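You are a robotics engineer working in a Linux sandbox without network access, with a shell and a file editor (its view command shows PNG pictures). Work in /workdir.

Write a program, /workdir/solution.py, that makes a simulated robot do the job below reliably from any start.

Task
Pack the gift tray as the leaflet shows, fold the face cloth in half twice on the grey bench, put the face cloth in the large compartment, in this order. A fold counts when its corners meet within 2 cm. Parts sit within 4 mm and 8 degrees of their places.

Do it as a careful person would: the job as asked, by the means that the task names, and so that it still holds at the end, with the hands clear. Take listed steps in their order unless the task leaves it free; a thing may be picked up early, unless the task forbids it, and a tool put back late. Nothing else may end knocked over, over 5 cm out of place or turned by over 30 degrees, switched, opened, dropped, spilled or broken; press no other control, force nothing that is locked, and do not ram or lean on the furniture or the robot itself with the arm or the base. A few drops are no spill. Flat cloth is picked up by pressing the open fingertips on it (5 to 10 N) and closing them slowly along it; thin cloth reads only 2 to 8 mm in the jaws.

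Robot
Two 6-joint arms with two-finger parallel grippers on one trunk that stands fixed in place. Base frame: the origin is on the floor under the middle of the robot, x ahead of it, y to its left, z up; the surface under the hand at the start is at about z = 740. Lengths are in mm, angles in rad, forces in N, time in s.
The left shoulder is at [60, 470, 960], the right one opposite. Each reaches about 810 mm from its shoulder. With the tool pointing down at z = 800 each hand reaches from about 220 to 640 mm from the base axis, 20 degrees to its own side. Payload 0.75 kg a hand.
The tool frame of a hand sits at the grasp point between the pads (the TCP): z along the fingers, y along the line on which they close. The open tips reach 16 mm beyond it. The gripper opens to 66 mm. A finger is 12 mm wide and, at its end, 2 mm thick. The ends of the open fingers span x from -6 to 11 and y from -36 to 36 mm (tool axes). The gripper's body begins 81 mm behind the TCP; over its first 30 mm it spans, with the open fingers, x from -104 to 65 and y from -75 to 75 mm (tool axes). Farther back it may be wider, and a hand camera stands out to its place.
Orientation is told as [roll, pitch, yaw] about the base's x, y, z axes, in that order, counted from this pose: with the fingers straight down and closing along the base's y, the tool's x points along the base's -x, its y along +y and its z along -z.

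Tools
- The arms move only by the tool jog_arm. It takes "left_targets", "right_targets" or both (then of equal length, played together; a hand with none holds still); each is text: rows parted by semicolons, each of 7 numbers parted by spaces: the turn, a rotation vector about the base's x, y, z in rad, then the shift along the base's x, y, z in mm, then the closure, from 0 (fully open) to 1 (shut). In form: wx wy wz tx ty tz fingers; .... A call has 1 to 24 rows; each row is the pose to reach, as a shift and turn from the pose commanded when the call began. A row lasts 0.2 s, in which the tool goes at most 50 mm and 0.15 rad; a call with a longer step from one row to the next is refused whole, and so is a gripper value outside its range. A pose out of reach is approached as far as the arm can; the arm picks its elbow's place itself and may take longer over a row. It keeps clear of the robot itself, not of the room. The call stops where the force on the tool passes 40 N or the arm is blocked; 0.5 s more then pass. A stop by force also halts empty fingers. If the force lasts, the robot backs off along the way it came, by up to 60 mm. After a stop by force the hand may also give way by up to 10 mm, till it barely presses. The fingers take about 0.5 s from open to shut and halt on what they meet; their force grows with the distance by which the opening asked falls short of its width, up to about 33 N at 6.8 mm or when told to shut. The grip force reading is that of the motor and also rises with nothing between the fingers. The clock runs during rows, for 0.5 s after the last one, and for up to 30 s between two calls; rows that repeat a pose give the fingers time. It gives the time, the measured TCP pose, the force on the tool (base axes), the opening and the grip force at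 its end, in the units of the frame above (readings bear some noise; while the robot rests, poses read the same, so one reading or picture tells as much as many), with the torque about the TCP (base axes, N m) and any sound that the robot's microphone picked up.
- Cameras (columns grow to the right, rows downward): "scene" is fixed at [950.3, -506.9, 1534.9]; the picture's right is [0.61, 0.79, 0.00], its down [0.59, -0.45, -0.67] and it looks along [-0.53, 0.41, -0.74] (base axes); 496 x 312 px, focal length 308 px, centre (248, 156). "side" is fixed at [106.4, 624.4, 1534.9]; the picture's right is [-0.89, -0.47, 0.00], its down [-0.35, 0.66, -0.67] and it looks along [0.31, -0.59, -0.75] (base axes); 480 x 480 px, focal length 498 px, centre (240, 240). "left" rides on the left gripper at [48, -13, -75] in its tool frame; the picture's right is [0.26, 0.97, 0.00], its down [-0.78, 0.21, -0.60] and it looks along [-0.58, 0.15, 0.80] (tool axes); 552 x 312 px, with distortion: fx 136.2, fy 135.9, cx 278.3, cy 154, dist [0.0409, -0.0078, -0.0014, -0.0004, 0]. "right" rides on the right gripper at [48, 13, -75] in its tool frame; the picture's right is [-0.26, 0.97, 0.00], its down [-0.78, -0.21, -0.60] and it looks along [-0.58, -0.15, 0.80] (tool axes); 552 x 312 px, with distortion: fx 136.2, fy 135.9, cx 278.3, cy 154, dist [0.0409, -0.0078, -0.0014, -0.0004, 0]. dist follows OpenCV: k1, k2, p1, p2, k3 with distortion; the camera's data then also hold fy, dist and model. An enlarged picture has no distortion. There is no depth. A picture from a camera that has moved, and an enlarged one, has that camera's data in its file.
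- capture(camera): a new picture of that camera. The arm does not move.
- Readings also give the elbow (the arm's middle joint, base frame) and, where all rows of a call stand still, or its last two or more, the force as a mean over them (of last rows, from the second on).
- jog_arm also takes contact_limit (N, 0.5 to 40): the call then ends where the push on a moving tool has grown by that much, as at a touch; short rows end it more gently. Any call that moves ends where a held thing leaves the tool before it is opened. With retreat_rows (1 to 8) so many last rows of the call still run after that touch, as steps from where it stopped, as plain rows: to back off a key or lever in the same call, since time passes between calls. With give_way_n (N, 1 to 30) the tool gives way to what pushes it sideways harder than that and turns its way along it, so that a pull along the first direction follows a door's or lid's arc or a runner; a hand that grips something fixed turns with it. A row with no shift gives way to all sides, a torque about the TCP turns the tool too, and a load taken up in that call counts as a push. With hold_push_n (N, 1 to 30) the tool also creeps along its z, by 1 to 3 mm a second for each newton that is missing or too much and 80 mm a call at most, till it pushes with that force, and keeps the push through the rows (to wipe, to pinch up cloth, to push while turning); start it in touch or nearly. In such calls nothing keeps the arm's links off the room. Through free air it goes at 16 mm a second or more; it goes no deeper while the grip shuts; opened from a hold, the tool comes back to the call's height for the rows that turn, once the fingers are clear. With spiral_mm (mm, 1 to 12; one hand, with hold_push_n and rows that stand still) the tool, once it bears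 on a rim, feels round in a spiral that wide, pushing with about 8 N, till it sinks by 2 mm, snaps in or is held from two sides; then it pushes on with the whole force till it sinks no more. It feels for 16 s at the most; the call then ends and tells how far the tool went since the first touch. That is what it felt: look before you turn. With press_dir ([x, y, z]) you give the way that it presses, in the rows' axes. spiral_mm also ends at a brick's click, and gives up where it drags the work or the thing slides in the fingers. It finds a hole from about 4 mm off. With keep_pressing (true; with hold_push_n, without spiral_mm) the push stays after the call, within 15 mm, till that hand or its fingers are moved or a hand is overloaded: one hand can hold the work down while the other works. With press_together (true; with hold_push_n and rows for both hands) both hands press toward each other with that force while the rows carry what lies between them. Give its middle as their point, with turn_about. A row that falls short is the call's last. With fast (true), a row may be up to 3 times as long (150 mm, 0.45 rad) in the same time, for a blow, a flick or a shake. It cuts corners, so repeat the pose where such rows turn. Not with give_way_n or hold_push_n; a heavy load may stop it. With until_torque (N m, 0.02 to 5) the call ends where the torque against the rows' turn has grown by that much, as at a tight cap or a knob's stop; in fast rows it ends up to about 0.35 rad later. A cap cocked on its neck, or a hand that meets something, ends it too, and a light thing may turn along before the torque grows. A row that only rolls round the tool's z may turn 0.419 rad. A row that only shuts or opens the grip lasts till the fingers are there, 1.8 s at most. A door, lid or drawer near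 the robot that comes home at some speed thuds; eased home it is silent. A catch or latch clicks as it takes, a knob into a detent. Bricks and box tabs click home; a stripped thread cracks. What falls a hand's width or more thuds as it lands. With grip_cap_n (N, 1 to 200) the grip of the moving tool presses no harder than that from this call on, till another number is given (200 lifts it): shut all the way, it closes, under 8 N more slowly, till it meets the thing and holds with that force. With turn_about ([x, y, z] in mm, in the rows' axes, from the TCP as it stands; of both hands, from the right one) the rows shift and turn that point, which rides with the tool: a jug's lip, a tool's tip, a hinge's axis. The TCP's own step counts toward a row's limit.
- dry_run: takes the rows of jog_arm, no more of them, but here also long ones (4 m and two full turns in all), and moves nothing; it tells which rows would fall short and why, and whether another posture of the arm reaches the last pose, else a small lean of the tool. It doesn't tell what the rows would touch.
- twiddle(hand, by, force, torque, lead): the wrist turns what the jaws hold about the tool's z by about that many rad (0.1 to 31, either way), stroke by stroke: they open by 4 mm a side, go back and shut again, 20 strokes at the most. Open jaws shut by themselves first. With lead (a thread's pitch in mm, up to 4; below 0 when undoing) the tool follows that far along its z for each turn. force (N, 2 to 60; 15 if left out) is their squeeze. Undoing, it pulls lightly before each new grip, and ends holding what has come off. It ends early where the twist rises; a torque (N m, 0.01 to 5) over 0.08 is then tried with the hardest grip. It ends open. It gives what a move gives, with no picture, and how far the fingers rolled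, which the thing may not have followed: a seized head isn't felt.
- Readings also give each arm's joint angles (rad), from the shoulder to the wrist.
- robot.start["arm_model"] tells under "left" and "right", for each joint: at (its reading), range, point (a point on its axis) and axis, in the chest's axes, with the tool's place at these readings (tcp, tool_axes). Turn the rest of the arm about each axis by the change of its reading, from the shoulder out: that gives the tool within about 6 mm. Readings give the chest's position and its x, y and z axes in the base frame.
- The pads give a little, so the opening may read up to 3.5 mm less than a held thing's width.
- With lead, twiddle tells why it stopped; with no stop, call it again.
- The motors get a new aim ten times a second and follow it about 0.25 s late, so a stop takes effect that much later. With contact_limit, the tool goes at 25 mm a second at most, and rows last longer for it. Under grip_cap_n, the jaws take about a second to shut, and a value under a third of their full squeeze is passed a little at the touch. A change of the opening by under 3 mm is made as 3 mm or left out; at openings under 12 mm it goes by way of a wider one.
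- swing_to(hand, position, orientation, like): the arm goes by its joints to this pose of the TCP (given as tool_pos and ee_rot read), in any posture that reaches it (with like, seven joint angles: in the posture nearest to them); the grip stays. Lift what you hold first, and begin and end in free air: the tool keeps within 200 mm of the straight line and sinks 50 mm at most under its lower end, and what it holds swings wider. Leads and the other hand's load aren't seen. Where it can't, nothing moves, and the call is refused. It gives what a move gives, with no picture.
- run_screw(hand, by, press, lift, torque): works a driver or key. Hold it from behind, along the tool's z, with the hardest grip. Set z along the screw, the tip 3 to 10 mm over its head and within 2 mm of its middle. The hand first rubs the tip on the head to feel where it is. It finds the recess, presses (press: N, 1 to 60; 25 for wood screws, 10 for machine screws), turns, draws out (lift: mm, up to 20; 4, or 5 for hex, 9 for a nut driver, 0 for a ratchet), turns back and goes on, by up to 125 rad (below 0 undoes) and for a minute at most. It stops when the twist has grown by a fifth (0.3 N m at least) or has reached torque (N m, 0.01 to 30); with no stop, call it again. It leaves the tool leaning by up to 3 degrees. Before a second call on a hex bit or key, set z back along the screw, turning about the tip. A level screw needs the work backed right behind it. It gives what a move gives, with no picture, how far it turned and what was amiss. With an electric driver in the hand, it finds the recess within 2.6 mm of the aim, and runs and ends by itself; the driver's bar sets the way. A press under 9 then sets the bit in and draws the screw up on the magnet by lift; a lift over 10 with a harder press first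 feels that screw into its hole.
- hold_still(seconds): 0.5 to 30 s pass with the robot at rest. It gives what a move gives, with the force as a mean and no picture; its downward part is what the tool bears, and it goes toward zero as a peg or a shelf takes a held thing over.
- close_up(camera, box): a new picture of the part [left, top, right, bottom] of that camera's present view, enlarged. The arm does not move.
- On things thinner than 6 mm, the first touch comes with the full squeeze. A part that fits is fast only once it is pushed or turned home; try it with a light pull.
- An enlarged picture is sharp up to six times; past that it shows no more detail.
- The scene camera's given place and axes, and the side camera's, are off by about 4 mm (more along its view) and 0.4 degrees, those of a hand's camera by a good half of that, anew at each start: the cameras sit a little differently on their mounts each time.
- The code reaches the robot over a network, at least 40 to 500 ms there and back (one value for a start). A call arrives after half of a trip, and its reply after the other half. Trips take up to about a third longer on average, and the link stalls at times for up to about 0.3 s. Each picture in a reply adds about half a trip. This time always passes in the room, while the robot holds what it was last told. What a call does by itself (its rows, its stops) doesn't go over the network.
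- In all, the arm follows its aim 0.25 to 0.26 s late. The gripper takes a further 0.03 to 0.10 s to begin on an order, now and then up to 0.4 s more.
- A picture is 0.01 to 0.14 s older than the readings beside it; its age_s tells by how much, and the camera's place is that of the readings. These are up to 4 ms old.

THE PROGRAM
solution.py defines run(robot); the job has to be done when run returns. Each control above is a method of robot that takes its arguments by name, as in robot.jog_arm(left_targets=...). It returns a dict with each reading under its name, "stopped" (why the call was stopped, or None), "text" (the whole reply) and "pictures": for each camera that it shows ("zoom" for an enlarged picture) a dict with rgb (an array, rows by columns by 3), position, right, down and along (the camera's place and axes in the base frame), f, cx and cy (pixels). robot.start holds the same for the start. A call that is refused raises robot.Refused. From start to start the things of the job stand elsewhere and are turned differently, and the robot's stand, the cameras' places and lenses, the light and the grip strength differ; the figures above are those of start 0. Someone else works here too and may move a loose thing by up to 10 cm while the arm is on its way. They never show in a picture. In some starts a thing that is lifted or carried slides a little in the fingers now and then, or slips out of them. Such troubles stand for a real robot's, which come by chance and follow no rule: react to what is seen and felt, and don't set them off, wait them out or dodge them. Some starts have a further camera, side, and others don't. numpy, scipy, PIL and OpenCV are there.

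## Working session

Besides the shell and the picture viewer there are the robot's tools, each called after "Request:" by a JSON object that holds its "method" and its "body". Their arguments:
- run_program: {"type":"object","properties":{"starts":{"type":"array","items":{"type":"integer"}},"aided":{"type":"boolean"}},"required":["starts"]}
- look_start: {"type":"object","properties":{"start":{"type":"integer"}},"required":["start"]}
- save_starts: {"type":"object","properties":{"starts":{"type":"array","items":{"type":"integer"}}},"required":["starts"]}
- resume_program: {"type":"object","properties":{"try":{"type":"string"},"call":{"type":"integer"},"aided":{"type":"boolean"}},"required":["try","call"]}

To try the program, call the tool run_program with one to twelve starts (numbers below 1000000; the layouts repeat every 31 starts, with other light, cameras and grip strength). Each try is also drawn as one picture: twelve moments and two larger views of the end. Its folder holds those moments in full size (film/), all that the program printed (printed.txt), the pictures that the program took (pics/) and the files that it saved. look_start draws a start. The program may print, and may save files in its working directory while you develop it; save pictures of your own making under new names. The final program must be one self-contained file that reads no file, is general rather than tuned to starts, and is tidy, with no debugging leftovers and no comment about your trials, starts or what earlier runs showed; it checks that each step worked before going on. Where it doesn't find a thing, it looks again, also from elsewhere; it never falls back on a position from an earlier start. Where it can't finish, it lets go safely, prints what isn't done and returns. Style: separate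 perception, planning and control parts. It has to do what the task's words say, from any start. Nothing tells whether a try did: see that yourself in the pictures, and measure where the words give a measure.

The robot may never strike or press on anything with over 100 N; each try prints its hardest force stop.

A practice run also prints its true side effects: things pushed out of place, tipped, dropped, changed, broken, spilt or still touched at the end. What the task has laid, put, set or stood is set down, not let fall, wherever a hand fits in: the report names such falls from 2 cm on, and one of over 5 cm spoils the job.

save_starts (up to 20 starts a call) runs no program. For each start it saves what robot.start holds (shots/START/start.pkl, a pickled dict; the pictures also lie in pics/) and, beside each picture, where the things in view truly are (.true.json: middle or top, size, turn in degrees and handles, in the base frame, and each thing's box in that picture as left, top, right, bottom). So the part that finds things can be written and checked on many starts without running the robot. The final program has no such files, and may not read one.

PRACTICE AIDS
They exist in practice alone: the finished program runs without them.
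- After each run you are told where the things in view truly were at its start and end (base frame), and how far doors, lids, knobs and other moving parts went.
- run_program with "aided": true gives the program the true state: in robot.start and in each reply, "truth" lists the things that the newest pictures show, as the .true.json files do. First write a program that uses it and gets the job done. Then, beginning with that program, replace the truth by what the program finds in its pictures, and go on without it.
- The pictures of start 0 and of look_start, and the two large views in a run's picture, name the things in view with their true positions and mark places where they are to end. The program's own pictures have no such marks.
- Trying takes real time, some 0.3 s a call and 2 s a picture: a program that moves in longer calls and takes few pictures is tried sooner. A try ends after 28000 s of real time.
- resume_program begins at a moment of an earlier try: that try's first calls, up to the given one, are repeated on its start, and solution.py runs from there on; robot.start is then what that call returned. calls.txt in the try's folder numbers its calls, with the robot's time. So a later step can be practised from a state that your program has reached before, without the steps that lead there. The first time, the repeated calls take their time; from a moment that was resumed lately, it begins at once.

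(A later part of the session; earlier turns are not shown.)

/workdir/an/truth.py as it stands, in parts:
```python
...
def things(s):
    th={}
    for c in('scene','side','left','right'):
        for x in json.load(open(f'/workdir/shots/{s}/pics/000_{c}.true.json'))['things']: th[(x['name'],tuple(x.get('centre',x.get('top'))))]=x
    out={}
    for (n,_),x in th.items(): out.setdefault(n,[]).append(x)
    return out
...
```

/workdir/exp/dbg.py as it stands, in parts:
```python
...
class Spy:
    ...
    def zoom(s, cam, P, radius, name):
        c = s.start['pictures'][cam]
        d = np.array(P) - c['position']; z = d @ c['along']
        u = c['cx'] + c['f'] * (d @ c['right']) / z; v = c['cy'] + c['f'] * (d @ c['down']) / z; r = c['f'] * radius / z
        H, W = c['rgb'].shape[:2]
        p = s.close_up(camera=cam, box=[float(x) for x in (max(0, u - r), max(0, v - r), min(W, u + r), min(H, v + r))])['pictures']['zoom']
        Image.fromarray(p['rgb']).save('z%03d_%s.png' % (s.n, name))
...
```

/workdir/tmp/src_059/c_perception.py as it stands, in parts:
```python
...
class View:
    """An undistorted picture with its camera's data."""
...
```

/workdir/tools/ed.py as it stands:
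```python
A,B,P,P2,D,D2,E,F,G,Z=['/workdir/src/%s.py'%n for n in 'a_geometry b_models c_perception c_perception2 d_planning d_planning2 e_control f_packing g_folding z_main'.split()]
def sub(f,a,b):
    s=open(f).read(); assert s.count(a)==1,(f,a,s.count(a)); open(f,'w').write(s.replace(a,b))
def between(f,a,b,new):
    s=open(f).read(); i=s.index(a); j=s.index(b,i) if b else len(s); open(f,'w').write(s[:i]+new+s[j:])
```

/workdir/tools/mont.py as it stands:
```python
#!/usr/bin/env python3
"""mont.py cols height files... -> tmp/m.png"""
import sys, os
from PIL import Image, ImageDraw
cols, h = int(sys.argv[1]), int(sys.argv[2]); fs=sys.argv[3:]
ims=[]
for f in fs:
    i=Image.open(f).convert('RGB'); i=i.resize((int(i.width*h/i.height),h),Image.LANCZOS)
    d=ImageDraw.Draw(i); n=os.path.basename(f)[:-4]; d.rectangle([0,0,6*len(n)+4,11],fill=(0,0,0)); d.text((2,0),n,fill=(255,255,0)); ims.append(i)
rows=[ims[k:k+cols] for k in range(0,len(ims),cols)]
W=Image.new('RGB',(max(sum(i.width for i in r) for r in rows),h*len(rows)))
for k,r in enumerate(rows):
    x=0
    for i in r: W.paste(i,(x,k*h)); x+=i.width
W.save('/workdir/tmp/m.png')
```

View /workdir/tmp/m.png

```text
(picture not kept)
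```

```bash
cd /workdir; cat src/c_perception.py
```

```text
# ====================================================================== perception

class View:
    """An undistorted picture with its camera's data."""

    def __init__(self, camera, picture, joints=None, opening=None):
        self.camera, self.joints, self.opening = camera, joints, opening
        self.read_frame = camera_frame(picture)
        self.focal, self.centre = picture["f"], np.array([picture["cx"], picture["cy"]]) - 0.5
        self.rgb = cv2.GaussianBlur(picture["rgb"].astype(np.float32), (0, 0), 0.7)
        self.log = np.log(self.rgb + 12)
        tint = np.ptp(self.log, axis=2)
        level = self.log.mean(axis=2)
        self.white = np.median(self.log[(tint < max(0.16, np.percentile(tint, 3))) & (level > 4.3)]
                               if ((tint < 0.16) & (level > 4.3)).mean() > 0.03 else np.full((1, 3), 5.0), axis=0)
        dark = (level < min(self.white.mean() - 0.62, 4.35)) & (tint < 0.2)
        self.robot = cv2.dilate(cv2.morphologyEx(dark.astype(np.uint8), cv2.MORPH_OPEN, np.ones((5, 5))),
                                np.ones((5, 5)))

    def pixels(self, points):
        """Where points in the camera's axes show."""
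        return self.centre + self.focal * points[..., :2] / np.maximum(points[..., 2:], 1.0)

    def sample(self, image, pixels):
        """The image at these pixels; NaN outside it."""
        maps = pixels.astype(np.float32)
        return cv2.remap(image.astype(np.float32), maps[..., 0], maps[..., 1], cv2.INTER_LINEAR,
                         borderMode=cv2.BORDER_CONSTANT, borderValue=(np.nan,) * 4)

    def coloured(self, colours):
        """Mask of the pixels of some colour classes."""
        log = cv2.GaussianBlur(self.log, (0, 0), 0.7) - self.white
        red, blue, level = log[..., 0] - log[..., 1], log[..., 2] - log[..., 1], log.mean(axis=2)
        masks = {"teal": (red < -0.13) & (blue > -0.2) & (blue < 0.1),
                 "brown": (red - blue > 0.24) & (red > 0.06) & (blue < -0.11) & (blue < -0.6 * red),
                 "pink": (red > 0.11) & (blue > -0.4 * red - 0.05) & (blue < 0.55 * red),
                 "purple": (blue > 0.14) & (red > 0.06) & (blue > 0.9 * red)}
        return np.any([masks[colour] for colour in colours], axis=0) & (level > -1.45)


def camera_frame(picture):
    return frame(picture["position"], nearest_turn(np.array([picture[k] for k in ("right", "down", "along")]).T))


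class Plan:
    """A map of the bench as seen from above."""

    def __init__(self, low, high, cell):
        self.low, self.cell = np.array(low, float), cell
        self.places = np.stack(np.meshgrid(*(np.arange(a, b, cell) for a, b in zip(low, high))), axis=-1)

    def drawn(self, view, camera, image, z):
        """The image laid on the level z; NaN where the view does not reach."""
        points = np.concatenate([self.places, np.full(self.places.shape[:2] + (1,), z)], axis=-1)
        return view.sample(image, view.pixels(apply(inverse(camera), points)).clip(-9, 9999))

    def disc(self, diameter):
        return cv2.getStructuringElement(cv2.MORPH_ELLIPSE, (int(diameter / self.cell) | 1,) * 2)

    def outlines(self, mask):
        """The outlines of the mask's patches, the largest first."""
        found = cv2.findContours(mask.astype(np.uint8), cv2.RETR_EXTERNAL, cv2.CHAIN_APPROX_NONE)[0]
        return [self.low + self.cell * c[:, 0] for c in sorted(found, key=cv2.contourArea, reverse=True)]


def stencils(shape, yaw, cell):
    """Pairs of masks: where the shape's colour should show from above, and where it should not."""
    border = 20 if shape is TRAY else 11
    half = int((norm(shape.size[:2]) / 2 + border) / cell) + 1
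    grid = np.stack(np.meshgrid(*[np.arange(-half, half + 1) * cell] * 2), axis=-1)
    x, y = grid @ heading(yaw), grid @ heading(yaw + np.pi / 2)
    beyond = norm(grid) - 19 if shape is LIGHT else np.maximum(abs(x) - shape.size[0] / 2, abs(y) - shape.size[1] / 2)
    inside, outside = beyond < -1, (beyond > 3) & (beyond < border)
    if shape is not TRAY:
        return [(inside, outside)]
    insert = (abs(x - WELLS_X) < 46) & (abs(y) < 104)
    cut_out = (abs(x - WELLS_X) < 27) & (abs(y) < 49)
    return [(inside & ~insert, outside), (cut_out, insert & (abs(x - WELLS_X) > 30))]


def sightings(view, camera, shape, low, high, near_yaw=None):
    """Up to three places in an area that look like the shape, as (score, place, yaw), the likeliest first."""
    margin = shape.size[0] / 2 + 25
    plan = Plan(np.asarray(low) - margin, np.asarray(high) + margin, 5.0 if shape is TRAY else 2.5)
    z = BENCH + shape.size[2] * (1.0 if shape is LIGHT else 0.5)
    hidden = view.robot | view.coloured(["purple"]) if shape is TRAY else view.robot
    seen = (plan.drawn(view, camera, hidden, z) < 0.5).astype(np.float32)
    mask = (plan.drawn(view, camera, view.coloured(shape.colours), z) > 0.5).astype(np.float32)
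    if shape is not TRAY:
        mask = cv2.morphologyEx(mask, cv2.MORPH_CLOSE, plan.disc(17))

    def share(stencil):
        kernel = (stencil / stencil.sum()).astype(np.float32)
        visible, coloured = (cv2.filter2D(image, -1, kernel, borderType=cv2.BORDER_CONSTANT)
                             for image in (seen, mask * seen))
        return (coloured + 0.15 * (1 - visible)) / (visible + 0.3 * (1 - visible))

    yaws = [0.0] if shape is LIGHT else np.radians(np.arange(0, 360 if shape is TRAY else 180, 7.5))
    if near_yaw is not None:
        yaws = [yaw for yaw in yaws if abs(wrap(yaw - near_yaw)) < 0.7]
    scores = [np.mean([share(inside) - share(outside) for inside, outside in stencils(shape, yaw, plan.cell)], axis=0)
              for yaw in yaws]
    best, which = np.max(scores, axis=0), np.argmax(scores, axis=0)
    best[~((plan.places >= low) & (plan.places <= high)).all(axis=2)] = 0
    result = []
    while len(result) < 3 and best.max() > (0.42 if near_yaw is None else 0.33):
        peak = np.unravel_index(best.argmax(), best.shape)
        result.append((best[peak], plan.places[peak], yaws[which[peak]]))
        best[norm(plan.places - plan.places[peak]) < 0.45 * (shape.size[0] + shape.size[1])] = 0
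    return result


def covered_bench(world, views, plan, colours):
    """Mask of the cells that show one of the colours in some view and bare bench in none."""
    result = np.zeros(plan.places.shape[:2], bool)
    for z in (BENCH + 3, BENCH + 22):
        taken, bare = np.zeros_like(result), np.zeros_like(result)
        for view in views:
            camera = world.camera(view)
            shown = plan.drawn(view, camera, view.coloured(colours), z)
            taken |= shown > 0.5
            bare |= (shown < 0.5) & (plan.drawn(view, camera, view.robot, z) < 0.5)
        result |= taken & ~bare
    return cv2.morphologyEx(result.astype(np.uint8), cv2.MORPH_OPEN, plan.disc(12)) > 0


def cloth_around(view, camera, place):
    """The places round the given one at which the cloth shows, and how far within its outline they lie."""
    plan = Plan(place - 110, place + 110, 2.0)
    mask = (plan.drawn(view, camera, view.coloured(["purple"]), BENCH + 12) > 0.5).astype(np.uint8)
    mask = cv2.morphologyEx(mask, cv2.MORPH_OPEN, plan.disc(8)) > 0
    return plan.places[mask], plan.cell * ndimage.distance_transform_edt(mask)[mask]


def seating(shape, sights, level):
    """Where a part that should stand on a level is, how it is turned, and how far its top's ends stand too high.

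    Each sight is an eye's place and the frame at which the part seems to be from there. Its distance is the
    least sure of what a picture tells, so only the lines of sight are used.
    """
    top = level + shape.size[2]
    ends = block(np.array([-0.9, 0.9]) * (shape.size[0] - shape.size[1]), [0], shape.size[2:])
    eyes = np.array([eye for eye, _ in sights])
    lines = np.array([unit(apply(place, ends) - eye) for eye, place in sights])
    spots = eyes[:, None, :2] + lines[..., :2] * (top - eyes[:, None, 2:]) / lines[..., 2:]
    across = np.eye(3) - lines[..., None] * lines[..., None, :]
    crossings = np.linalg.solve(across.sum(axis=0), np.einsum("keij,kj->ei", across, eyes)[..., None])
    return spots.mean(axis=(0, 1)), angle_of(sum(place[:2, 0] for _, place in sights)), crossings[:, 2, 0] - top


def flat_outline(piece, to_camera):
    """The piece's corners that make its outline, in order, and where they lie in the picture plane."""
    points = apply(to_camera, piece)
    flat = points[:, :2] / np.maximum(points[:, 2:], 1.0)
    order = cv2.convexHull((flat * 1000).astype(np.float32), returnPoints=False)[:, 0]
    return piece[order], flat[order]


def covered(flat_points, outline, margin=0.0):
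    """Which points of the picture plane lie within a convex outline."""
    sides = unit(np.roll(outline, -1, axis=0) - outline)
    return (cross(sides, flat_points[:, None] - outline) > -margin).all(axis=1)


def rim_points(piece, to_camera, spacing):
    """Points along the piece's outline, with their places and outward normals in the picture plane."""
    corners, flat = flat_outline(piece, to_camera)
    following = np.roll(corners, -1, axis=0)
    lengths = np.maximum(norm(following - corners), 1e-6)
    ends = np.cumsum(lengths)
    along = np.arange(spacing / 2, ends[-1], spacing)
    side = np.searchsorted(ends, along)
    points = following[side] + (corners - following)[side] * ((ends[side] - along) / lengths[side])[:, None]
    tangents = unit(np.roll(flat, -1, axis=0) - flat)[side]
    seen = apply(to_camera, points)
    ahead = seen[:, 2] > 15
    return points[ahead], seen[ahead, :2] / seen[ahead, 2:], (tangents[:, ::-1] * [1, -1])[ahead]


def visible_rims(view, thing, to_camera, screens):
    """Points of the thing's outline that nothing hides, with their outward normals in the picture."""
    shape = thing.shape
    pieces = finger_pieces(view.opening) if shape is FINGERS else shape.pieces
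    outlines = [flat_outline(piece, to_camera)[1] for piece in pieces]
    pixel = 1 / view.focal
    groups = []
    for k, piece in enumerate(pieces):
        points, flat, normals = rim_points(piece, to_camera, 1.2 if shape is FINGERS else shape.size[1] / 30)
        free = points[:, 2] > (-12 if shape is FINGERS else thing.sunk - 0.1)
        for other in outlines[:k] + outlines[k + 1:]:
            free &= ~covered(flat + 3 * pixel * normals, other, 1.5 * pixel)
        groups.append((points[free], flat[free], normals[free]))
    if shape is TRAY:
        floor, brim = INSERT_WINDOW
        for piece, window, sign in [(floor, brim, -1), (brim, floor, -1)] + [(cut, brim, 1) for cut in shape.hollows]:
            points, flat, normals = rim_points(piece, to_camera, 3.0 if sign > 0 else 5.0)
            free = covered(flat, flat_outline(window, to_camera)[1], -3 * pixel)
            groups.append((points[free], flat[free], sign * normals[free]))
    points, flat, normals = (np.concatenate(column) for column in zip(*groups))
    pixels = view.centre + view.focal * flat
    free = ((pixels > 6) & (pixels < np.array(view.robot.shape[::-1]) - 7)).all(axis=1)
    for screen in screens:
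        free &= ~covered(flat, screen, 4 * pixel)
    if shape is not FINGERS:
        free[free] = view.robot[tuple(pixels[free].round().astype(int).T[::-1])] == 0
    return points[free], pixels[free], normals[free]


def find_edges(view, shape, pixels, normals, reach):
    """How far along each normal the shape's edge lies, in pixels; NaN where none shows within reach."""
    offsets = np.arange(-np.ceil(reach.max()) - 5, np.ceil(reach.max()) + 5.1, 0.5)
    lines = pixels[:, None] + offsets[:, None] * normals[:, None]
    profile = view.sample(((view.log - view.white) @ shape.contrast).clip(*shape.span), lines)
    if shape is not FINGERS:
        profile[~(view.sample(view.robot, lines) < 0.5)] = np.nan
    smooth = ndimage.uniform_filter1d(np.nan_to_num(profile), 4, axis=1) + 0 * profile
    steps = np.nan_to_num(smooth[:, 6:-14] + smooth[:, 7:-13] - smooth[:, 14:-6] - smooth[:, 15:-5]) / 2
    middles = offsets[10:-10]
    steps[abs(middles) > reach[:, None] + 0.5] = 0
    best = np.argmax(steps * np.exp(-0.5 * (middles / reach[:, None]) ** 2), axis=1)
    rows = np.arange(len(pixels))
    colours = np.nan_to_num(view.sample(view.rgb, lines))[rows[:, None], best[:, None] + np.arange(4, 17)]
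    across = colours[:, :2].mean(axis=1) - colours[:, -2:].mean(axis=1)
    slopes = np.einsum("nkc,nc->nk", -np.diff(colours, axis=1), across)
    slopes = np.maximum(slopes - 0.3 * slopes.max(axis=1, keepdims=True), 0) + 1e-9
    fine = slopes @ np.arange(-2.75, 3, 0.5) / slopes.sum(axis=1)
    return np.where(steps[rows, best] > 0.07, middles[best] + fine, np.nan)


def top_face(view, shape, to_camera, margin):
    """A plan of the shape's top face with a margin round it, and the redness that the view shows on it."""
    half = shape.size[:2] / 2 + margin
    plan = Plan(-half, half + 0.1, 0.5)
    redness = (view.log - view.white) @ np.array([1, -1, 0], np.float32)
    return plan, np.nan_to_num(plan.drawn(view, inverse(to_camera), redness, shape.size[2]))


def find_pattern(view, thing, to_camera):
    """Points of the thing's top face and the pixels at which its pattern shows them, once along each picture axis."""
    plan, face = top_face(view, thing.shape, to_camera, 16)
    match, pattern = max(((cv2.minMaxLoc(cv2.matchTemplate(face, pattern, cv2.TM_CCOEFF_NORMED)), pattern)
                          for pattern in (thing.pattern, thing.pattern[::-1, ::-1].copy())), key=lambda pair: pair[0][1])
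    warp = np.array([[1, 0, match[3][0]], [0, 1, match[3][1]], [0, 0, 1]], np.float32)
    try:
        likeness, warp = cv2.findTransformECC(pattern, face, warp, cv2.MOTION_HOMOGRAPHY, (3, 40, 1e-4), None, 5)
    except cv2.error:
        return None
    if likeness < 0.85:
        return None
    size = np.array(pattern.shape[::-1]) - 1
    cells = block(*np.linspace((0, 0), size, 4).T, [0])[:, :2]
    seen = plan.low + plan.cell * cv2.perspectiveTransform(cells[None], warp)[0]
    points, seen = (np.c_[flat, np.full(len(flat), thing.shape.size[2])] for flat in (plan.cell * (cells - size / 2), seen))
    return points.repeat(2, axis=0), view.pixels(apply(to_camera, seen)).repeat(2, axis=0), np.tile(np.eye(2), (len(seen), 1))


class Belief:
    """A Gaussian over named blocks of small corrections."""

    def __init__(self):
        self.blocks, self.mean, self.spread = {}, np.zeros(0), np.zeros((0, 0))

    def fade(self, name, keep, deviations):
        """Keeps a share of what is known of a block and adds fresh doubt."""
        if name not in self.blocks:
            self.blocks[name] = len(self.mean) + np.arange(len(deviations))
            self.mean = np.pad(self.mean, (0, len(deviations)))
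            self.spread = np.pad(self.spread, (0, len(deviations)))
        index = self.blocks[name]
        self.mean[index] *= keep
        self.spread[index] *= keep
        self.spread[:, index] *= keep
        self.spread[index, index] += np.square(deviations)


class Thing:
    """A thing's place: in the base frame, or in the tool's frame of the hand that holds it.

    sunk is how deep it sits in something else; contents gives the places, in its frame, of the things in it.
    pattern is the look of its top face, taken from a view in which the share clarity of its outline was found.
    """

    def __init__(self, shape):
        self.shape, self.base, self.holder = shape, None, None
        self.sunk, self.contents = 0.0, {}
        self.pattern, self.clarity = None, 0.0


Fit = namedtuple("Fit", "mean spread shares")


class World:
    """What is known of the arms' errors and the things' places, and its upkeep from pictures."""

    JOINT_ERROR = np.radians([1.2, 1.0, 1.2, 3.0, 2.0, 2.0])
    JOINT_PLAY = np.radians([0.08, 0.08, 0.1, 0.2, 0.2, 0.2])
    MOUNT_ERROR = [2.5, 2.5, 2.5, 0.003, 0.003, 0.003]

    def __init__(self, start):
        self.arms = {hand: Arm(start["arm_model"][hand], np.array(start["chest position"])) for hand in HANDS}
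        self.joints = {hand: np.array(start[hand + "_joint angles"])[Arm.JOINTS] for hand in HANDS}
        self.openings = {hand: start[hand + "_opening"] for hand in HANDS}
        self.mounts = {hand: inverse(self.arms[hand].tool_at(self.joints[hand]))
                       @ camera_frame(start["pictures"][hand]) for hand in HANDS}
        self.belief = Belief()
        self.belief.fade("scene", 0, [4, 4, 6, 0.007, 0.007, 0.007])
        for hand in HANDS:
            self.belief.fade((hand, "joints"), 0, self.JOINT_ERROR)
            self.belief.fade((hand, "play"), 0, self.JOINT_PLAY)
            self.belief.fade((hand, "mount"), 0, self.MOUNT_ERROR)

    def part(self, name, mean=None):
        return (self.belief.mean if mean is None else mean)[self.belief.blocks[name]]

    def joint_offsets(self, hand, mean=None):
        return self.part((hand, "joints"), mean) + self.part((hand, "play"), mean)

    def arm_moved(self, hand, joints):
        """Takes a new reading; joints that have moved may sit differently in their play."""
        moved = norm(joints - self.joints[hand])
        keep = np.exp(-moved / 0.25)
        self.belief.fade((hand, "play"), keep, self.JOINT_PLAY * np.sqrt(1 - keep ** 2))
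        self.belief.fade((hand, "joints"), 1, np.full(6, 0.0012 * np.sqrt(moved)))
        self.joints[hand] = joints

    def tool(self, hand):
        return self.arms[hand].tool_at(self.joints[hand] + self.joint_offsets(hand))

    def camera(self, view, mean=None):
        if view.camera not in HANDS:
            return view.read_frame @ nudge(self.part(view.camera, mean))
        arm = self.arms[view.camera]
        error = arm.tool_at(view.joints + self.joint_offsets(view.camera, mean)) @ inverse(arm.tool_at(view.joints))
        return error @ view.read_frame @ nudge(self.part((view.camera, "mount"), mean))

    def place_of(self, thing):
        own = thing.base @ nudge(self.part(thing))
        return self.tool(thing.holder) @ own if thing.holder else own

    def put(self, thing, base, deviations, holder=None, sunk=0.0):
        thing.base, thing.holder, thing.sunk = base, holder, sunk
        self.belief.fade(thing, 0, deviations)

    def lay(self, thing, place, yaw, doubt, z=BENCH):
        """Notes that the thing lies level at about this place."""
        self.put(thing, level_frame(*place, z, yaw), [doubt, doubt, 0.2, 0.002, 0.002, min(doubt / 60, 0.3)])

    def jostled(self, thing):
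        """Notes that the thing may have been pushed a little."""
        self.belief.fade(thing, 1, [2.5, 2.5, 0, 0, 0, 0.012])

    def to_camera(self, view, things, mean):
        """Each thing's frame in the camera's axes."""
        from_base = inverse(self.camera(view, mean))
        result = []
        for thing in things:
            own = np.eye(4) if thing.shape is FINGERS else thing.base @ nudge(self.part(thing, mean))
            if thing.holder or thing.shape is FINGERS:
                result.append(inverse(self.mounts[view.camera] @ nudge(self.part((view.camera, "mount"), mean))) @ own)
            else:
                result.append(from_base @ own)
        return result

    def fit(self, view, things, reach, guess=None, by_pattern=True):
        """Fits the things, given from front to back, to the picture: by their patterns, or else by their outlines.

        Returns the new mean and spread and, for each thing, the share of its outline that was found.
        """
        names = [(view.camera, kind) for kind in ("joints", "play", "mount")] if view.camera in HANDS else [view.camera]
        index = np.concatenate([self.belief.blocks[name] for name in names + things if name in self.belief.blocks])
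        prior = np.linalg.inv(self.belief.spread)
        mean = self.belief.mean.copy() if guess is None else guess
        for within in (reach, *np.geomspace(reach, 1.0, int(2 * np.log(reach)) + 2), 0.5):
            edges = self.edges(view, things, mean, within, by_pattern)
            found = np.concatenate([~np.isnan(edge[3]) for edge in edges])
            doubt, wide = (np.concatenate([edge[k] for edge in edges]) for k in (4, 5))
            misses = self.misses(view, things, edges, mean)
            slopes = np.zeros((len(misses), len(mean)))
            for k in index:
                slopes[:, k] = (self.misses(view, things, edges, mean + 1e-5 * np.eye(len(mean))[k]) - misses) / 1e-5
            step = np.zeros(len(mean))
            for scale in np.maximum([wide, wide / 2, wide / 3, wide / 4], 0.7):
                weights = found / (1 + ((misses + slopes @ step) / scale) ** 2) ** 2 / doubt ** 2
                information = prior + slopes.T * weights @ slopes
                step = np.linalg.solve(information, prior @ (self.belief.mean - mean) - slopes.T @ (weights * misses))
            mean = mean + step
        close = np.split(found & (abs(misses + slopes @ step) < 1.5), np.cumsum([len(e[0]) for e in edges])[:-1])
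        return Fit(mean, np.linalg.inv(information), [part.sum() / max(len(part), 25) for part in close])

    def edges(self, view, things, mean, reach, by_pattern):
        """For each thing: its points, their pixels and directions, the offsets found along these, doubts and reaches."""
        result, screens = [], []
        if view.camera in HANDS and things[0].shape is not FINGERS:
            to_camera = self.to_camera(view, [Thing(FINGERS)], mean)[0]
            screens = [flat_outline(piece, to_camera)[1] for piece in finger_pieces(view.opening)]
        for thing, to_camera in zip(things, self.to_camera(view, things, mean)):
            screens += [flat_outline(other.shape.body, to_camera @ place)[1] for other, place in thing.contents.items()]
            marks = by_pattern and thing.pattern is not None and find_pattern(view, thing, to_camera)
            points, pixels, normals = marks or visible_rims(view, thing, to_camera, screens)
            scale = view.focal / apply(to_camera, points)[:, 2]
            wide = np.clip(reach * scale, 2.5, 45)
            offsets = np.zeros(len(points))
            if len(points) and not marks:
                offsets = find_edges(view, thing.shape, pixels, normals, wide)
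            doubt = np.hypot(0.35, 0.2 * scale) * np.sqrt(1 + len(points) / 12)
            result.append((points, pixels, normals, offsets, doubt, wide))
            if thing.shape is not FINGERS:
                screens.append(flat_outline(thing.shape.body, to_camera)[1])
        return result

    def misses(self, view, things, edges, mean):
        return np.concatenate([((view.pixels(apply(to_camera, points)) - pixels) * normals).sum(axis=1)
                               - np.nan_to_num(offsets) for to_camera, (points, pixels, normals, offsets, *_)
                               in zip(self.to_camera(view, things, mean), edges)])

    def sound_fit(self, view, things, reach, guess=None, least=0.5, by_pattern=True):
        """The fit, if it finds that share of every thing within reach and is believable; else None.

        The rack may fit better a slat farther on.
        """
        fit = self.fit(view, things, reach, guess, by_pattern)
        if things[0].shape is RACK and 0.3 < fit.shares[0] < 0.8:
            pitch = SLAT_PITCH * np.eye(len(fit.mean))[self.belief.blocks[things[0]][0]]
            for other in [self.fit(view, things, reach, fit.mean + side * pitch) for side in (1, -1)]:
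                fit = other if other.shares[0] > fit.shares[0] + 0.08 else fit
        change = fit.mean - self.belief.mean
        return fit if min(fit.shares) >= least and change @ np.linalg.solve(self.belief.spread, change) < 60 else None

    def adopt(self, fit):
        if fit:
            self.belief.mean, self.belief.spread = fit.mean, (fit.spread + fit.spread.T) / 2
        return bool(fit)

    def update(self, view, things, reach, guess=None, least=0.5):
        """Takes the picture in, if it fits. The soap's pattern is learnt from the clearest view of its outline."""
        first = things[0]
        if first.shape is SOAP and not first.holder and first.clarity < 0.9:
            fit = self.sound_fit(view, things, reach, guess, max(0.85, first.clarity) if first.clarity else least, False)
            if self.adopt(fit):
                first.pattern = top_face(view, first.shape, self.to_camera(view, [first], fit.mean)[0], -3.5)[1]
                first.clarity = fit.shares[0]
            if fit or not first.clarity:
                return bool(fit)
        return self.adopt(self.sound_fit(view, things, reach, guess, least))

    def remeasure(self, view, things, base, doubts, least=0.5, **setting):
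        """Measures the first thing anew, from a supposed place and with the least of the doubts that lets it fit well."""
        best = None
        for deviations in doubts:
            self.put(things[0], base, deviations, **setting)
            fit = self.sound_fit(view, things, 3.5 + deviations[0], least=least)
            if fit and (not best or fit.shares[0] > best.shares[0] + 0.12):
                best = fit
            if best and best.shares[0] > 0.8:
                break
        self.put(things[0], base, doubts[0], **setting)
        return self.adopt(best)

    def update_at(self, view, thing, place, yaw, level=True):
        """Updates with a thing that was sighted, moved or not: level on the bench, or else lying on something."""
        before = (thing.base, self.belief.mean.copy(), self.belief.spread.copy())
        period = 2 * np.pi if thing.shape is TRAY else np.pi
        turned = 0.0 if thing.shape is LIGHT else wrap(yaw - yaw_of(thing.base), period)
        guess = self.belief.mean.copy()
        guess[self.belief.blocks[thing]] = [*apply(inverse(thing.base), np.array([*place, BENCH]))[:2], 0, 0, 0, turned]
        reach, least = (14, 0.75 if thing.contents else 0.62) if thing.shape is TRAY else (8, 0.5)
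        if level and abs(thing.base[2, 3] - BENCH) < 1 and self.update(view, [thing], reach, guess, least):
            return True
        if level:
            self.lay(thing, place, yaw, 20)
        else:
            eye, spot = self.camera(view)[:3, 3], np.array([*place, BENCH + thing.shape.size[2] / 2])
            spot += (eye - spot) * 12 / (eye[2] - spot[2])
            self.put(thing, level_frame(*spot[:2], BENCH + 12, yaw), [12, 12, 9, 0.2, 0.2, 0.25])
        if self.update(view, [thing], reach, least=least):
            return True
        thing.base, self.belief.mean, self.belief.spread = before
        return False

    def outline_points(self, thing):
        half = thing.shape.size / 2
        return apply(self.place_of(thing), block((-half[0], half[0]), (-half[1], half[1]), (0, 2 * half[2])))


class Eyes:
    """Takes pictures."""

    def __init__(self, robot, world):
        self.robot, self.world = robot, world

    def look(self, camera, points=None, margin=12):
        """A picture of the camera's whole view, or of the part in which the points show."""
        first = self.robot.start["pictures"][camera]
        size = np.array(first["rgb"].shape[1::-1], float)
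        low, high = np.zeros(2), size
        if points is not None:
            place = self.world.tool(camera) @ self.world.mounts[camera] if camera in HANDS else camera_frame(first)
            seen = apply(inverse(place), points)
            pixels = [first["cx"], first["cy"]] + first["f"] * seen[:, :2] / np.maximum(seen[:, 2:], 10)
            low, high = (pixels.min(axis=0) - margin).clip(0, size), (pixels.max(axis=0) + margin).clip(0, size)
            half = size / 2 * np.clip(max((high - low) / size), 0.3, 1.0)
            middle = ((low + high) / 2).clip(half, size - half)
            low, high = middle - half, middle + half
        reply = self.robot.close_up(camera=camera, box=[round(float(value), 1) for value in (*low, *high)])
        return View(camera, reply["pictures"]["zoom"], self.world.joints.get(camera), self.world.openings.get(camera))
```

```bash
cd /workdir; ls shots | wc -l; cat > an/cast.py <<'E'
import glob,numpy as np,cv2,os
from PIL import Image
from scipy import ndimage
rows=[];seen=set()
for f in sorted(glob.glob('runs/*/pics/000_*.png')+glob.glob('shots/*/pics/000_*.png')):
    st=f.split('/')[1].split('start')[-1]; cam=f.split('_')[-1][:-4]
    if (st,cam) in seen or cam=='side': continue
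    seen.add((st,cam))
    log=np.log(cv2.GaussianBlur(np.array(Image.open(f).convert('RGB'),np.float32),(0,0),.7)+12); lev=log.mean(2); tint=np.ptp(log,axis=2)
    ch=np.stack([log[...,0]-log[...,1],log[...,2]-log[...,1]],-1)
    b=ch[lev>4.3]; d=ch[(lev<4.0)]
    H,x,y=np.histogram2d(b[:,0],b[:,1],bins=80,range=[(-.4,.4)]*2); H=ndimage.gaussian_filter(H,2); i=np.unravel_index(H.argmax(),H.shape)
    rows.append((st,cam,((tint<.16)&(lev>4.3)).mean(),x[i[0]]+.005,y[i[1]]+.005,*np.median(b,0),*np.median(d,0),np.median(lev[lev>4.3]),(lev>4.3).mean()))
for cam in('left','right','scene'):
    r=[x for x in rows if x[1]==cam]; v=np.array([x[2:] for x in r]); print(cam,len(r)); print(np.percentile(v,[0,2,10,50,90,98,100],axis=0).round(2))
    for x in sorted(r,key=lambda x:x[2])[:6]: print('  ',x[0],np.round(x[2:],2))
E
python3 an/cast.py
```

```text
31
left 152
[[ 0.05 -0.11 -0.12 -0.1  -0.13 -0.11 -0.14  4.64  0.44]
 [ 0.2  -0.05 -0.11 -0.04 -0.11 -0.03 -0.1   4.71  0.46]
 [ 0.36 -0.03 -0.09 -0.01 -0.09 -0.01 -0.08  4.8   0.55]
 [ 0.5   0.   -0.04  0.02 -0.05  0.02 -0.04  4.93  0.64]
 [ 0.6   0.05  0.    0.06 -0.01  0.07 -0.    5.05  0.68]
 [ 0.63  0.08  0.02  0.09  0.    0.09  0.01  5.15  0.7 ]
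 [ 0.64  0.12  0.02  0.12  0.02  0.11  0.02  5.23  0.72]]
   61 [ 0.05  0.12 -0.09  0.12 -0.1   0.11 -0.06  4.85  0.48]
   369 [ 0.06  0.1  -0.12  0.11 -0.11  0.11 -0.09  5.    0.61]
   1 [ 0.16  0.08 -0.12  0.08 -0.12  0.08 -0.1   4.97  0.55]
   41 [ 0.2   0.09 -0.12  0.1  -0.12  0.09 -0.09  4.93  0.63]
   159 [ 0.22  0.08 -0.11  0.08 -0.11  0.08 -0.11  5.16  0.69]
   9 [ 0.22  0.08 -0.08  0.09 -0.09  0.09 -0.08  4.79  0.6 ]
right 152
[[ 0.01 -0.08 -0.11 -0.06 -0.12 -0.06 -0.1   4.82  0.45]
 [ 0.29 -0.06 -0.09 -0.04 -0.09 -0.03 -0.09  4.86  0.5 ]
 [ 0.36 -0.04 -0.07 -0.02 -0.09 -0.01 -0.07  4.9   0.56]
 [ 0.46  0.   -0.03  0.02 -0.05  0.02 -0.04  5.01  0.65]
 [ 0.52  0.04  0.02  0.06 -0.01  0.06  0.    5.14  0.68]
 [ 0.56  0.07  0.03  0.08  0.01  0.1   0.03  5.22  0.69]
 [ 0.57  0.12  0.05  0.13  0.03  0.15  0.04  5.25  0.71]]
   1039 [ 0.01  0.12 -0.11  0.13 -0.12  0.15 -0.1   4.96  0.66]
   68 [ 0.18  0.1  -0.06  0.12 -0.07  0.14 -0.08  4.88  0.6 ]
   62 [ 0.22  0.05 -0.09  0.07 -0.1   0.08 -0.09  5.08  0.51]
   18 [ 0.29  0.08 -0.08  0.08 -0.09  0.1  -0.09  5.06  0.62]
   290 [ 0.29  0.02 -0.06  0.03 -0.09  0.03 -0.06  4.85  0.45]
   6 [ 0.31  0.04 -0.06  0.06 -0.06  0.05 -0.03  4.91  0.55]
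scene 152
[[ 0.13 -0.04 -0.11 -0.05 -0.1  -0.08 -0.09  4.62  0.47]
 [ 0.3  -0.04 -0.1  -0.04 -0.1  -0.04 -0.08  4.73  0.56]
 [ 0.47 -0.03 -0.09 -0.02 -0.08 -0.02 -0.06  4.81  0.64]
 [ 0.59  0.   -0.04  0.01 -0.04  0.01 -0.01  4.96  0.73]
 [ 0.71  0.04 -0.01  0.05 -0.01  0.05  0.02  5.08  0.82]
 [ 0.76  0.07  0.02  0.08  0.01  0.07  0.04  5.15  0.87]
 [ 0.79  0.12  0.02  0.12  0.02  0.13  0.07  5.24  0.89]]
   49 [ 0.13  0.12 -0.09  0.12 -0.1   0.13 -0.08  5.01  0.76]
   139 [ 0.27  0.06 -0.1   0.07 -0.09  0.06 -0.07  4.82  0.57]
   214 [ 0.27  0.05 -0.09  0.07 -0.1   0.07 -0.07  5.    0.7 ]
   369 [ 0.3   0.08 -0.08  0.08 -0.09  0.05 -0.01  5.07  0.69]
   62 [ 0.3   0.08 -0.09  0.08 -0.09  0.05 -0.03  5.16  0.67]
   215 [ 0.33  0.05 -0.11  0.06 -0.1   0.05 -0.08  4.84  0.73]
```

```bash
cd /workdir; grep -n "View(" -r src exp an | head; PYTHONPATH=tools python3 - <<'E'
from ed import *
sub(P,'''    """An undistorted picture with its camera's data."""

    def __init__(self, camera, picture, joints=None, opening=None):''','''    """An undistorted picture with its camera's data; cast is the tint that this camera gives to grey things."""

    def __init__(self, camera, picture, cast, joints=None, opening=None):''')
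sub(P,'''        tint = np.ptp(self.log, axis=2)
        level = self.log.mean(axis=2)
        self.white = np.median(self.log[(tint < max(0.16, np.percentile(tint, 3))) & (level > 4.3)]
                               if ((tint < 0.16) & (level > 4.3)).mean() > 0.03 else np.full((1, 3), 5.0), axis=0)
''','''        tint, level = np.ptp(self.log - cast, axis=2), self.log.mean(axis=2)
        grey = (tint < 0.13) & (level > 4.3)
        self.white = np.median(self.log[grey], axis=0) if grey.mean() > 0.03 else 5.0 + cast
''')
sub(P,'''def camera_frame(picture):''','''def colour_cast(picture):
    """The commonest tint in a picture of the grey bench."""
    log = np.log(cv2.GaussianBlur(picture["rgb"].astype(np.float32), (0, 0), 1.5) + 12).reshape(-1, 3)
    tints = log - log.mean(axis=1, keepdims=True)
    cast = np.median(tints, axis=0)
    return np.median(tints[(np.ptp(tints - cast, axis=1) < 0.13) & (log.mean(axis=1) > 4.3)], axis=0)


def camera_frame(picture):''')
sub(P,'''        self.robot, self.world = robot, world

    def look(''','''        self.robot, self.world = robot, world
        self.casts = {camera: colour_cast(picture) for camera, picture in robot.start["pictures"].items()}

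    def look(''')
sub(P,'''        return View(camera, reply["pictures"]["zoom"], self.world.joints.get(camera), self.world.openings.get(camera))''','''        return View(camera, reply["pictures"]["zoom"], self.casts[camera], self.world.joints.get(camera),
                    self.world.openings.get(camera))''')
E
ls runs/065_start1024/pics | wc -l; tail -3 runs/065_start1024/calls.txt; cat runs/065_start1024/printed.txt | head
```

```text
src/c_perception.py:507:        return View(camera, reply["pictures"]["zoom"], self.world.joints.get(camera), self.world.openings.get(camera))
an/tray3.py:28:        v=View('right',pic,None,66); T=F[n][4][-1][1]; tr=log[n]['truth']; scr=[]
an/dims2.py:12:        st=pickle.load(open(f.rsplit('/',1)[0]+'/start.pkl','rb')); p=pickle.load(open(f,'rb')); w=World(st); v=View('scene',p); t=[x for x in p['truth'] if x['name']==sh.name]
an/con.py:4:    v=View('right',load(run,n)); c=(v.log-v.white)@sh.contrast
an/det.py:7:    d=pickle.load(open(f'shots/{s}/start.pkl','rb')); w=World(d); th=truth_of(s); v=View(cam,undist(d['pictures'][cam]),w.joints.get(cam),65.9); C=w.camera(v); out=[]
an/conv2.py:9:            seen.add(n); v=View(cam,load(run,n)); w,t=solo(v,DISH,ths[0][1],[8,8,8,.1,.1,.1]); w.belief.mean=w.fit(v,[t],[5,5,3,1.7,1,.5])[0]; data.append((v,w.place_of(t)))
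an/tray4.py:34:        v=View('right',pic,None,66); T=F[n][4][-1][1]; tr=log[n]['truth']; scr=[]
an/dims.py:9:        p=pickle.load(open(f,'rb')); w=World(st); v=View('scene',p); sh=SH[k]; t=[x for x in p['truth'] if x['name']==sh.name]
an/fing2.py:11:    for h in HANDS: V.append((s,h,w,View(h,undist(d['pictures'][h],1.5),w.joints[h],65.9)))
an/soap2.py:6:    s=[s for s in S if s['run']==r and s['n']==n][0]; v=View(s['cam'],s['pic'])
534
1003 1857.2 s jog_arm
1004 1857.7 s close_up
1005 1862.2 s jog_arm
```

View /workdir/runs/065_start1024/film.png

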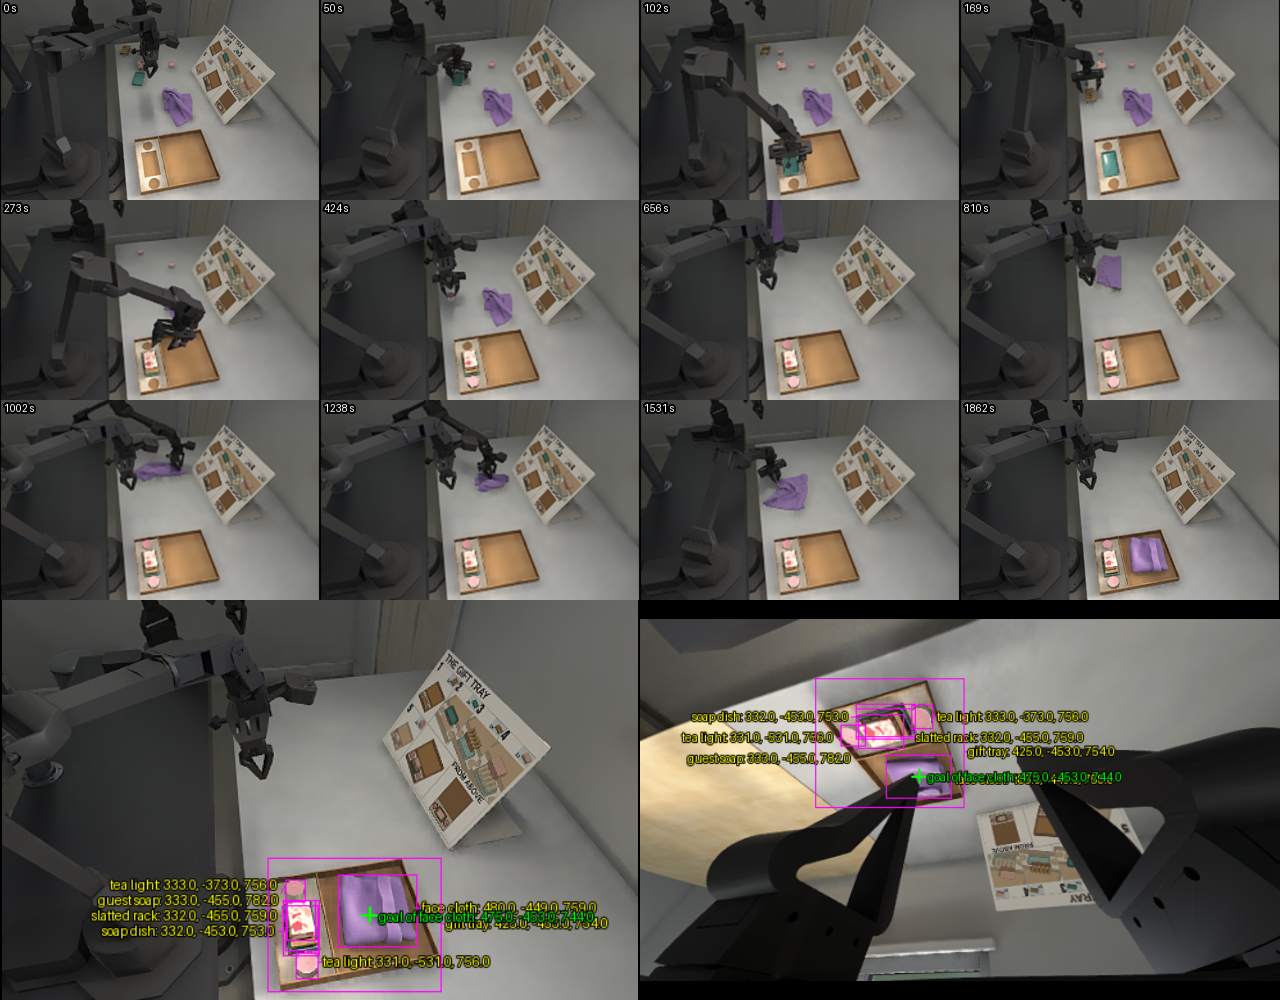

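```bash
cd /workdir; r=runs/065_start1024; cat $r/pics/$(ls $r/pics | grep json | tail -1); echo; python3 - <<'E'
import glob,json
r='runs/065_start1024'
calls=[l.split() for l in open(r+'/calls.txt')]
cu=[c for c in calls if c[3]=='close_up']; fs=sorted(glob.glob(r+'/pics/*zoom.png'),key=lambda f:int(f.split('/')[-1].split('_')[0]))
print(len(cu),len(fs))
import shutil,os
os.makedirs('tmp/q',exist_ok=True)
for f in glob.glob('tmp/q/*'): os.remove(f)
for c,f in zip(cu,fs):
    if float(c[1])>455: shutil.copy(f,'tmp/q/%04d_n%s.png'%(float(c[1]),c[0]))
E
ls tmp/q | wc -l; python3 tools/mont.py 7 160 $(ls tmp/q/*.png | head -70)
```

```text
{"position": [453.7, 184.7, 875.5], "right": [0.3117, -0.9385, 0.1491], "down": [-0.7531, -0.1482, 0.641], "along": [-0.5794, -0.3121, -0.753], "f": 255.3, "cx": 308.6, "cy": 278.2, "age_s": 0.079}
263 263
157
```

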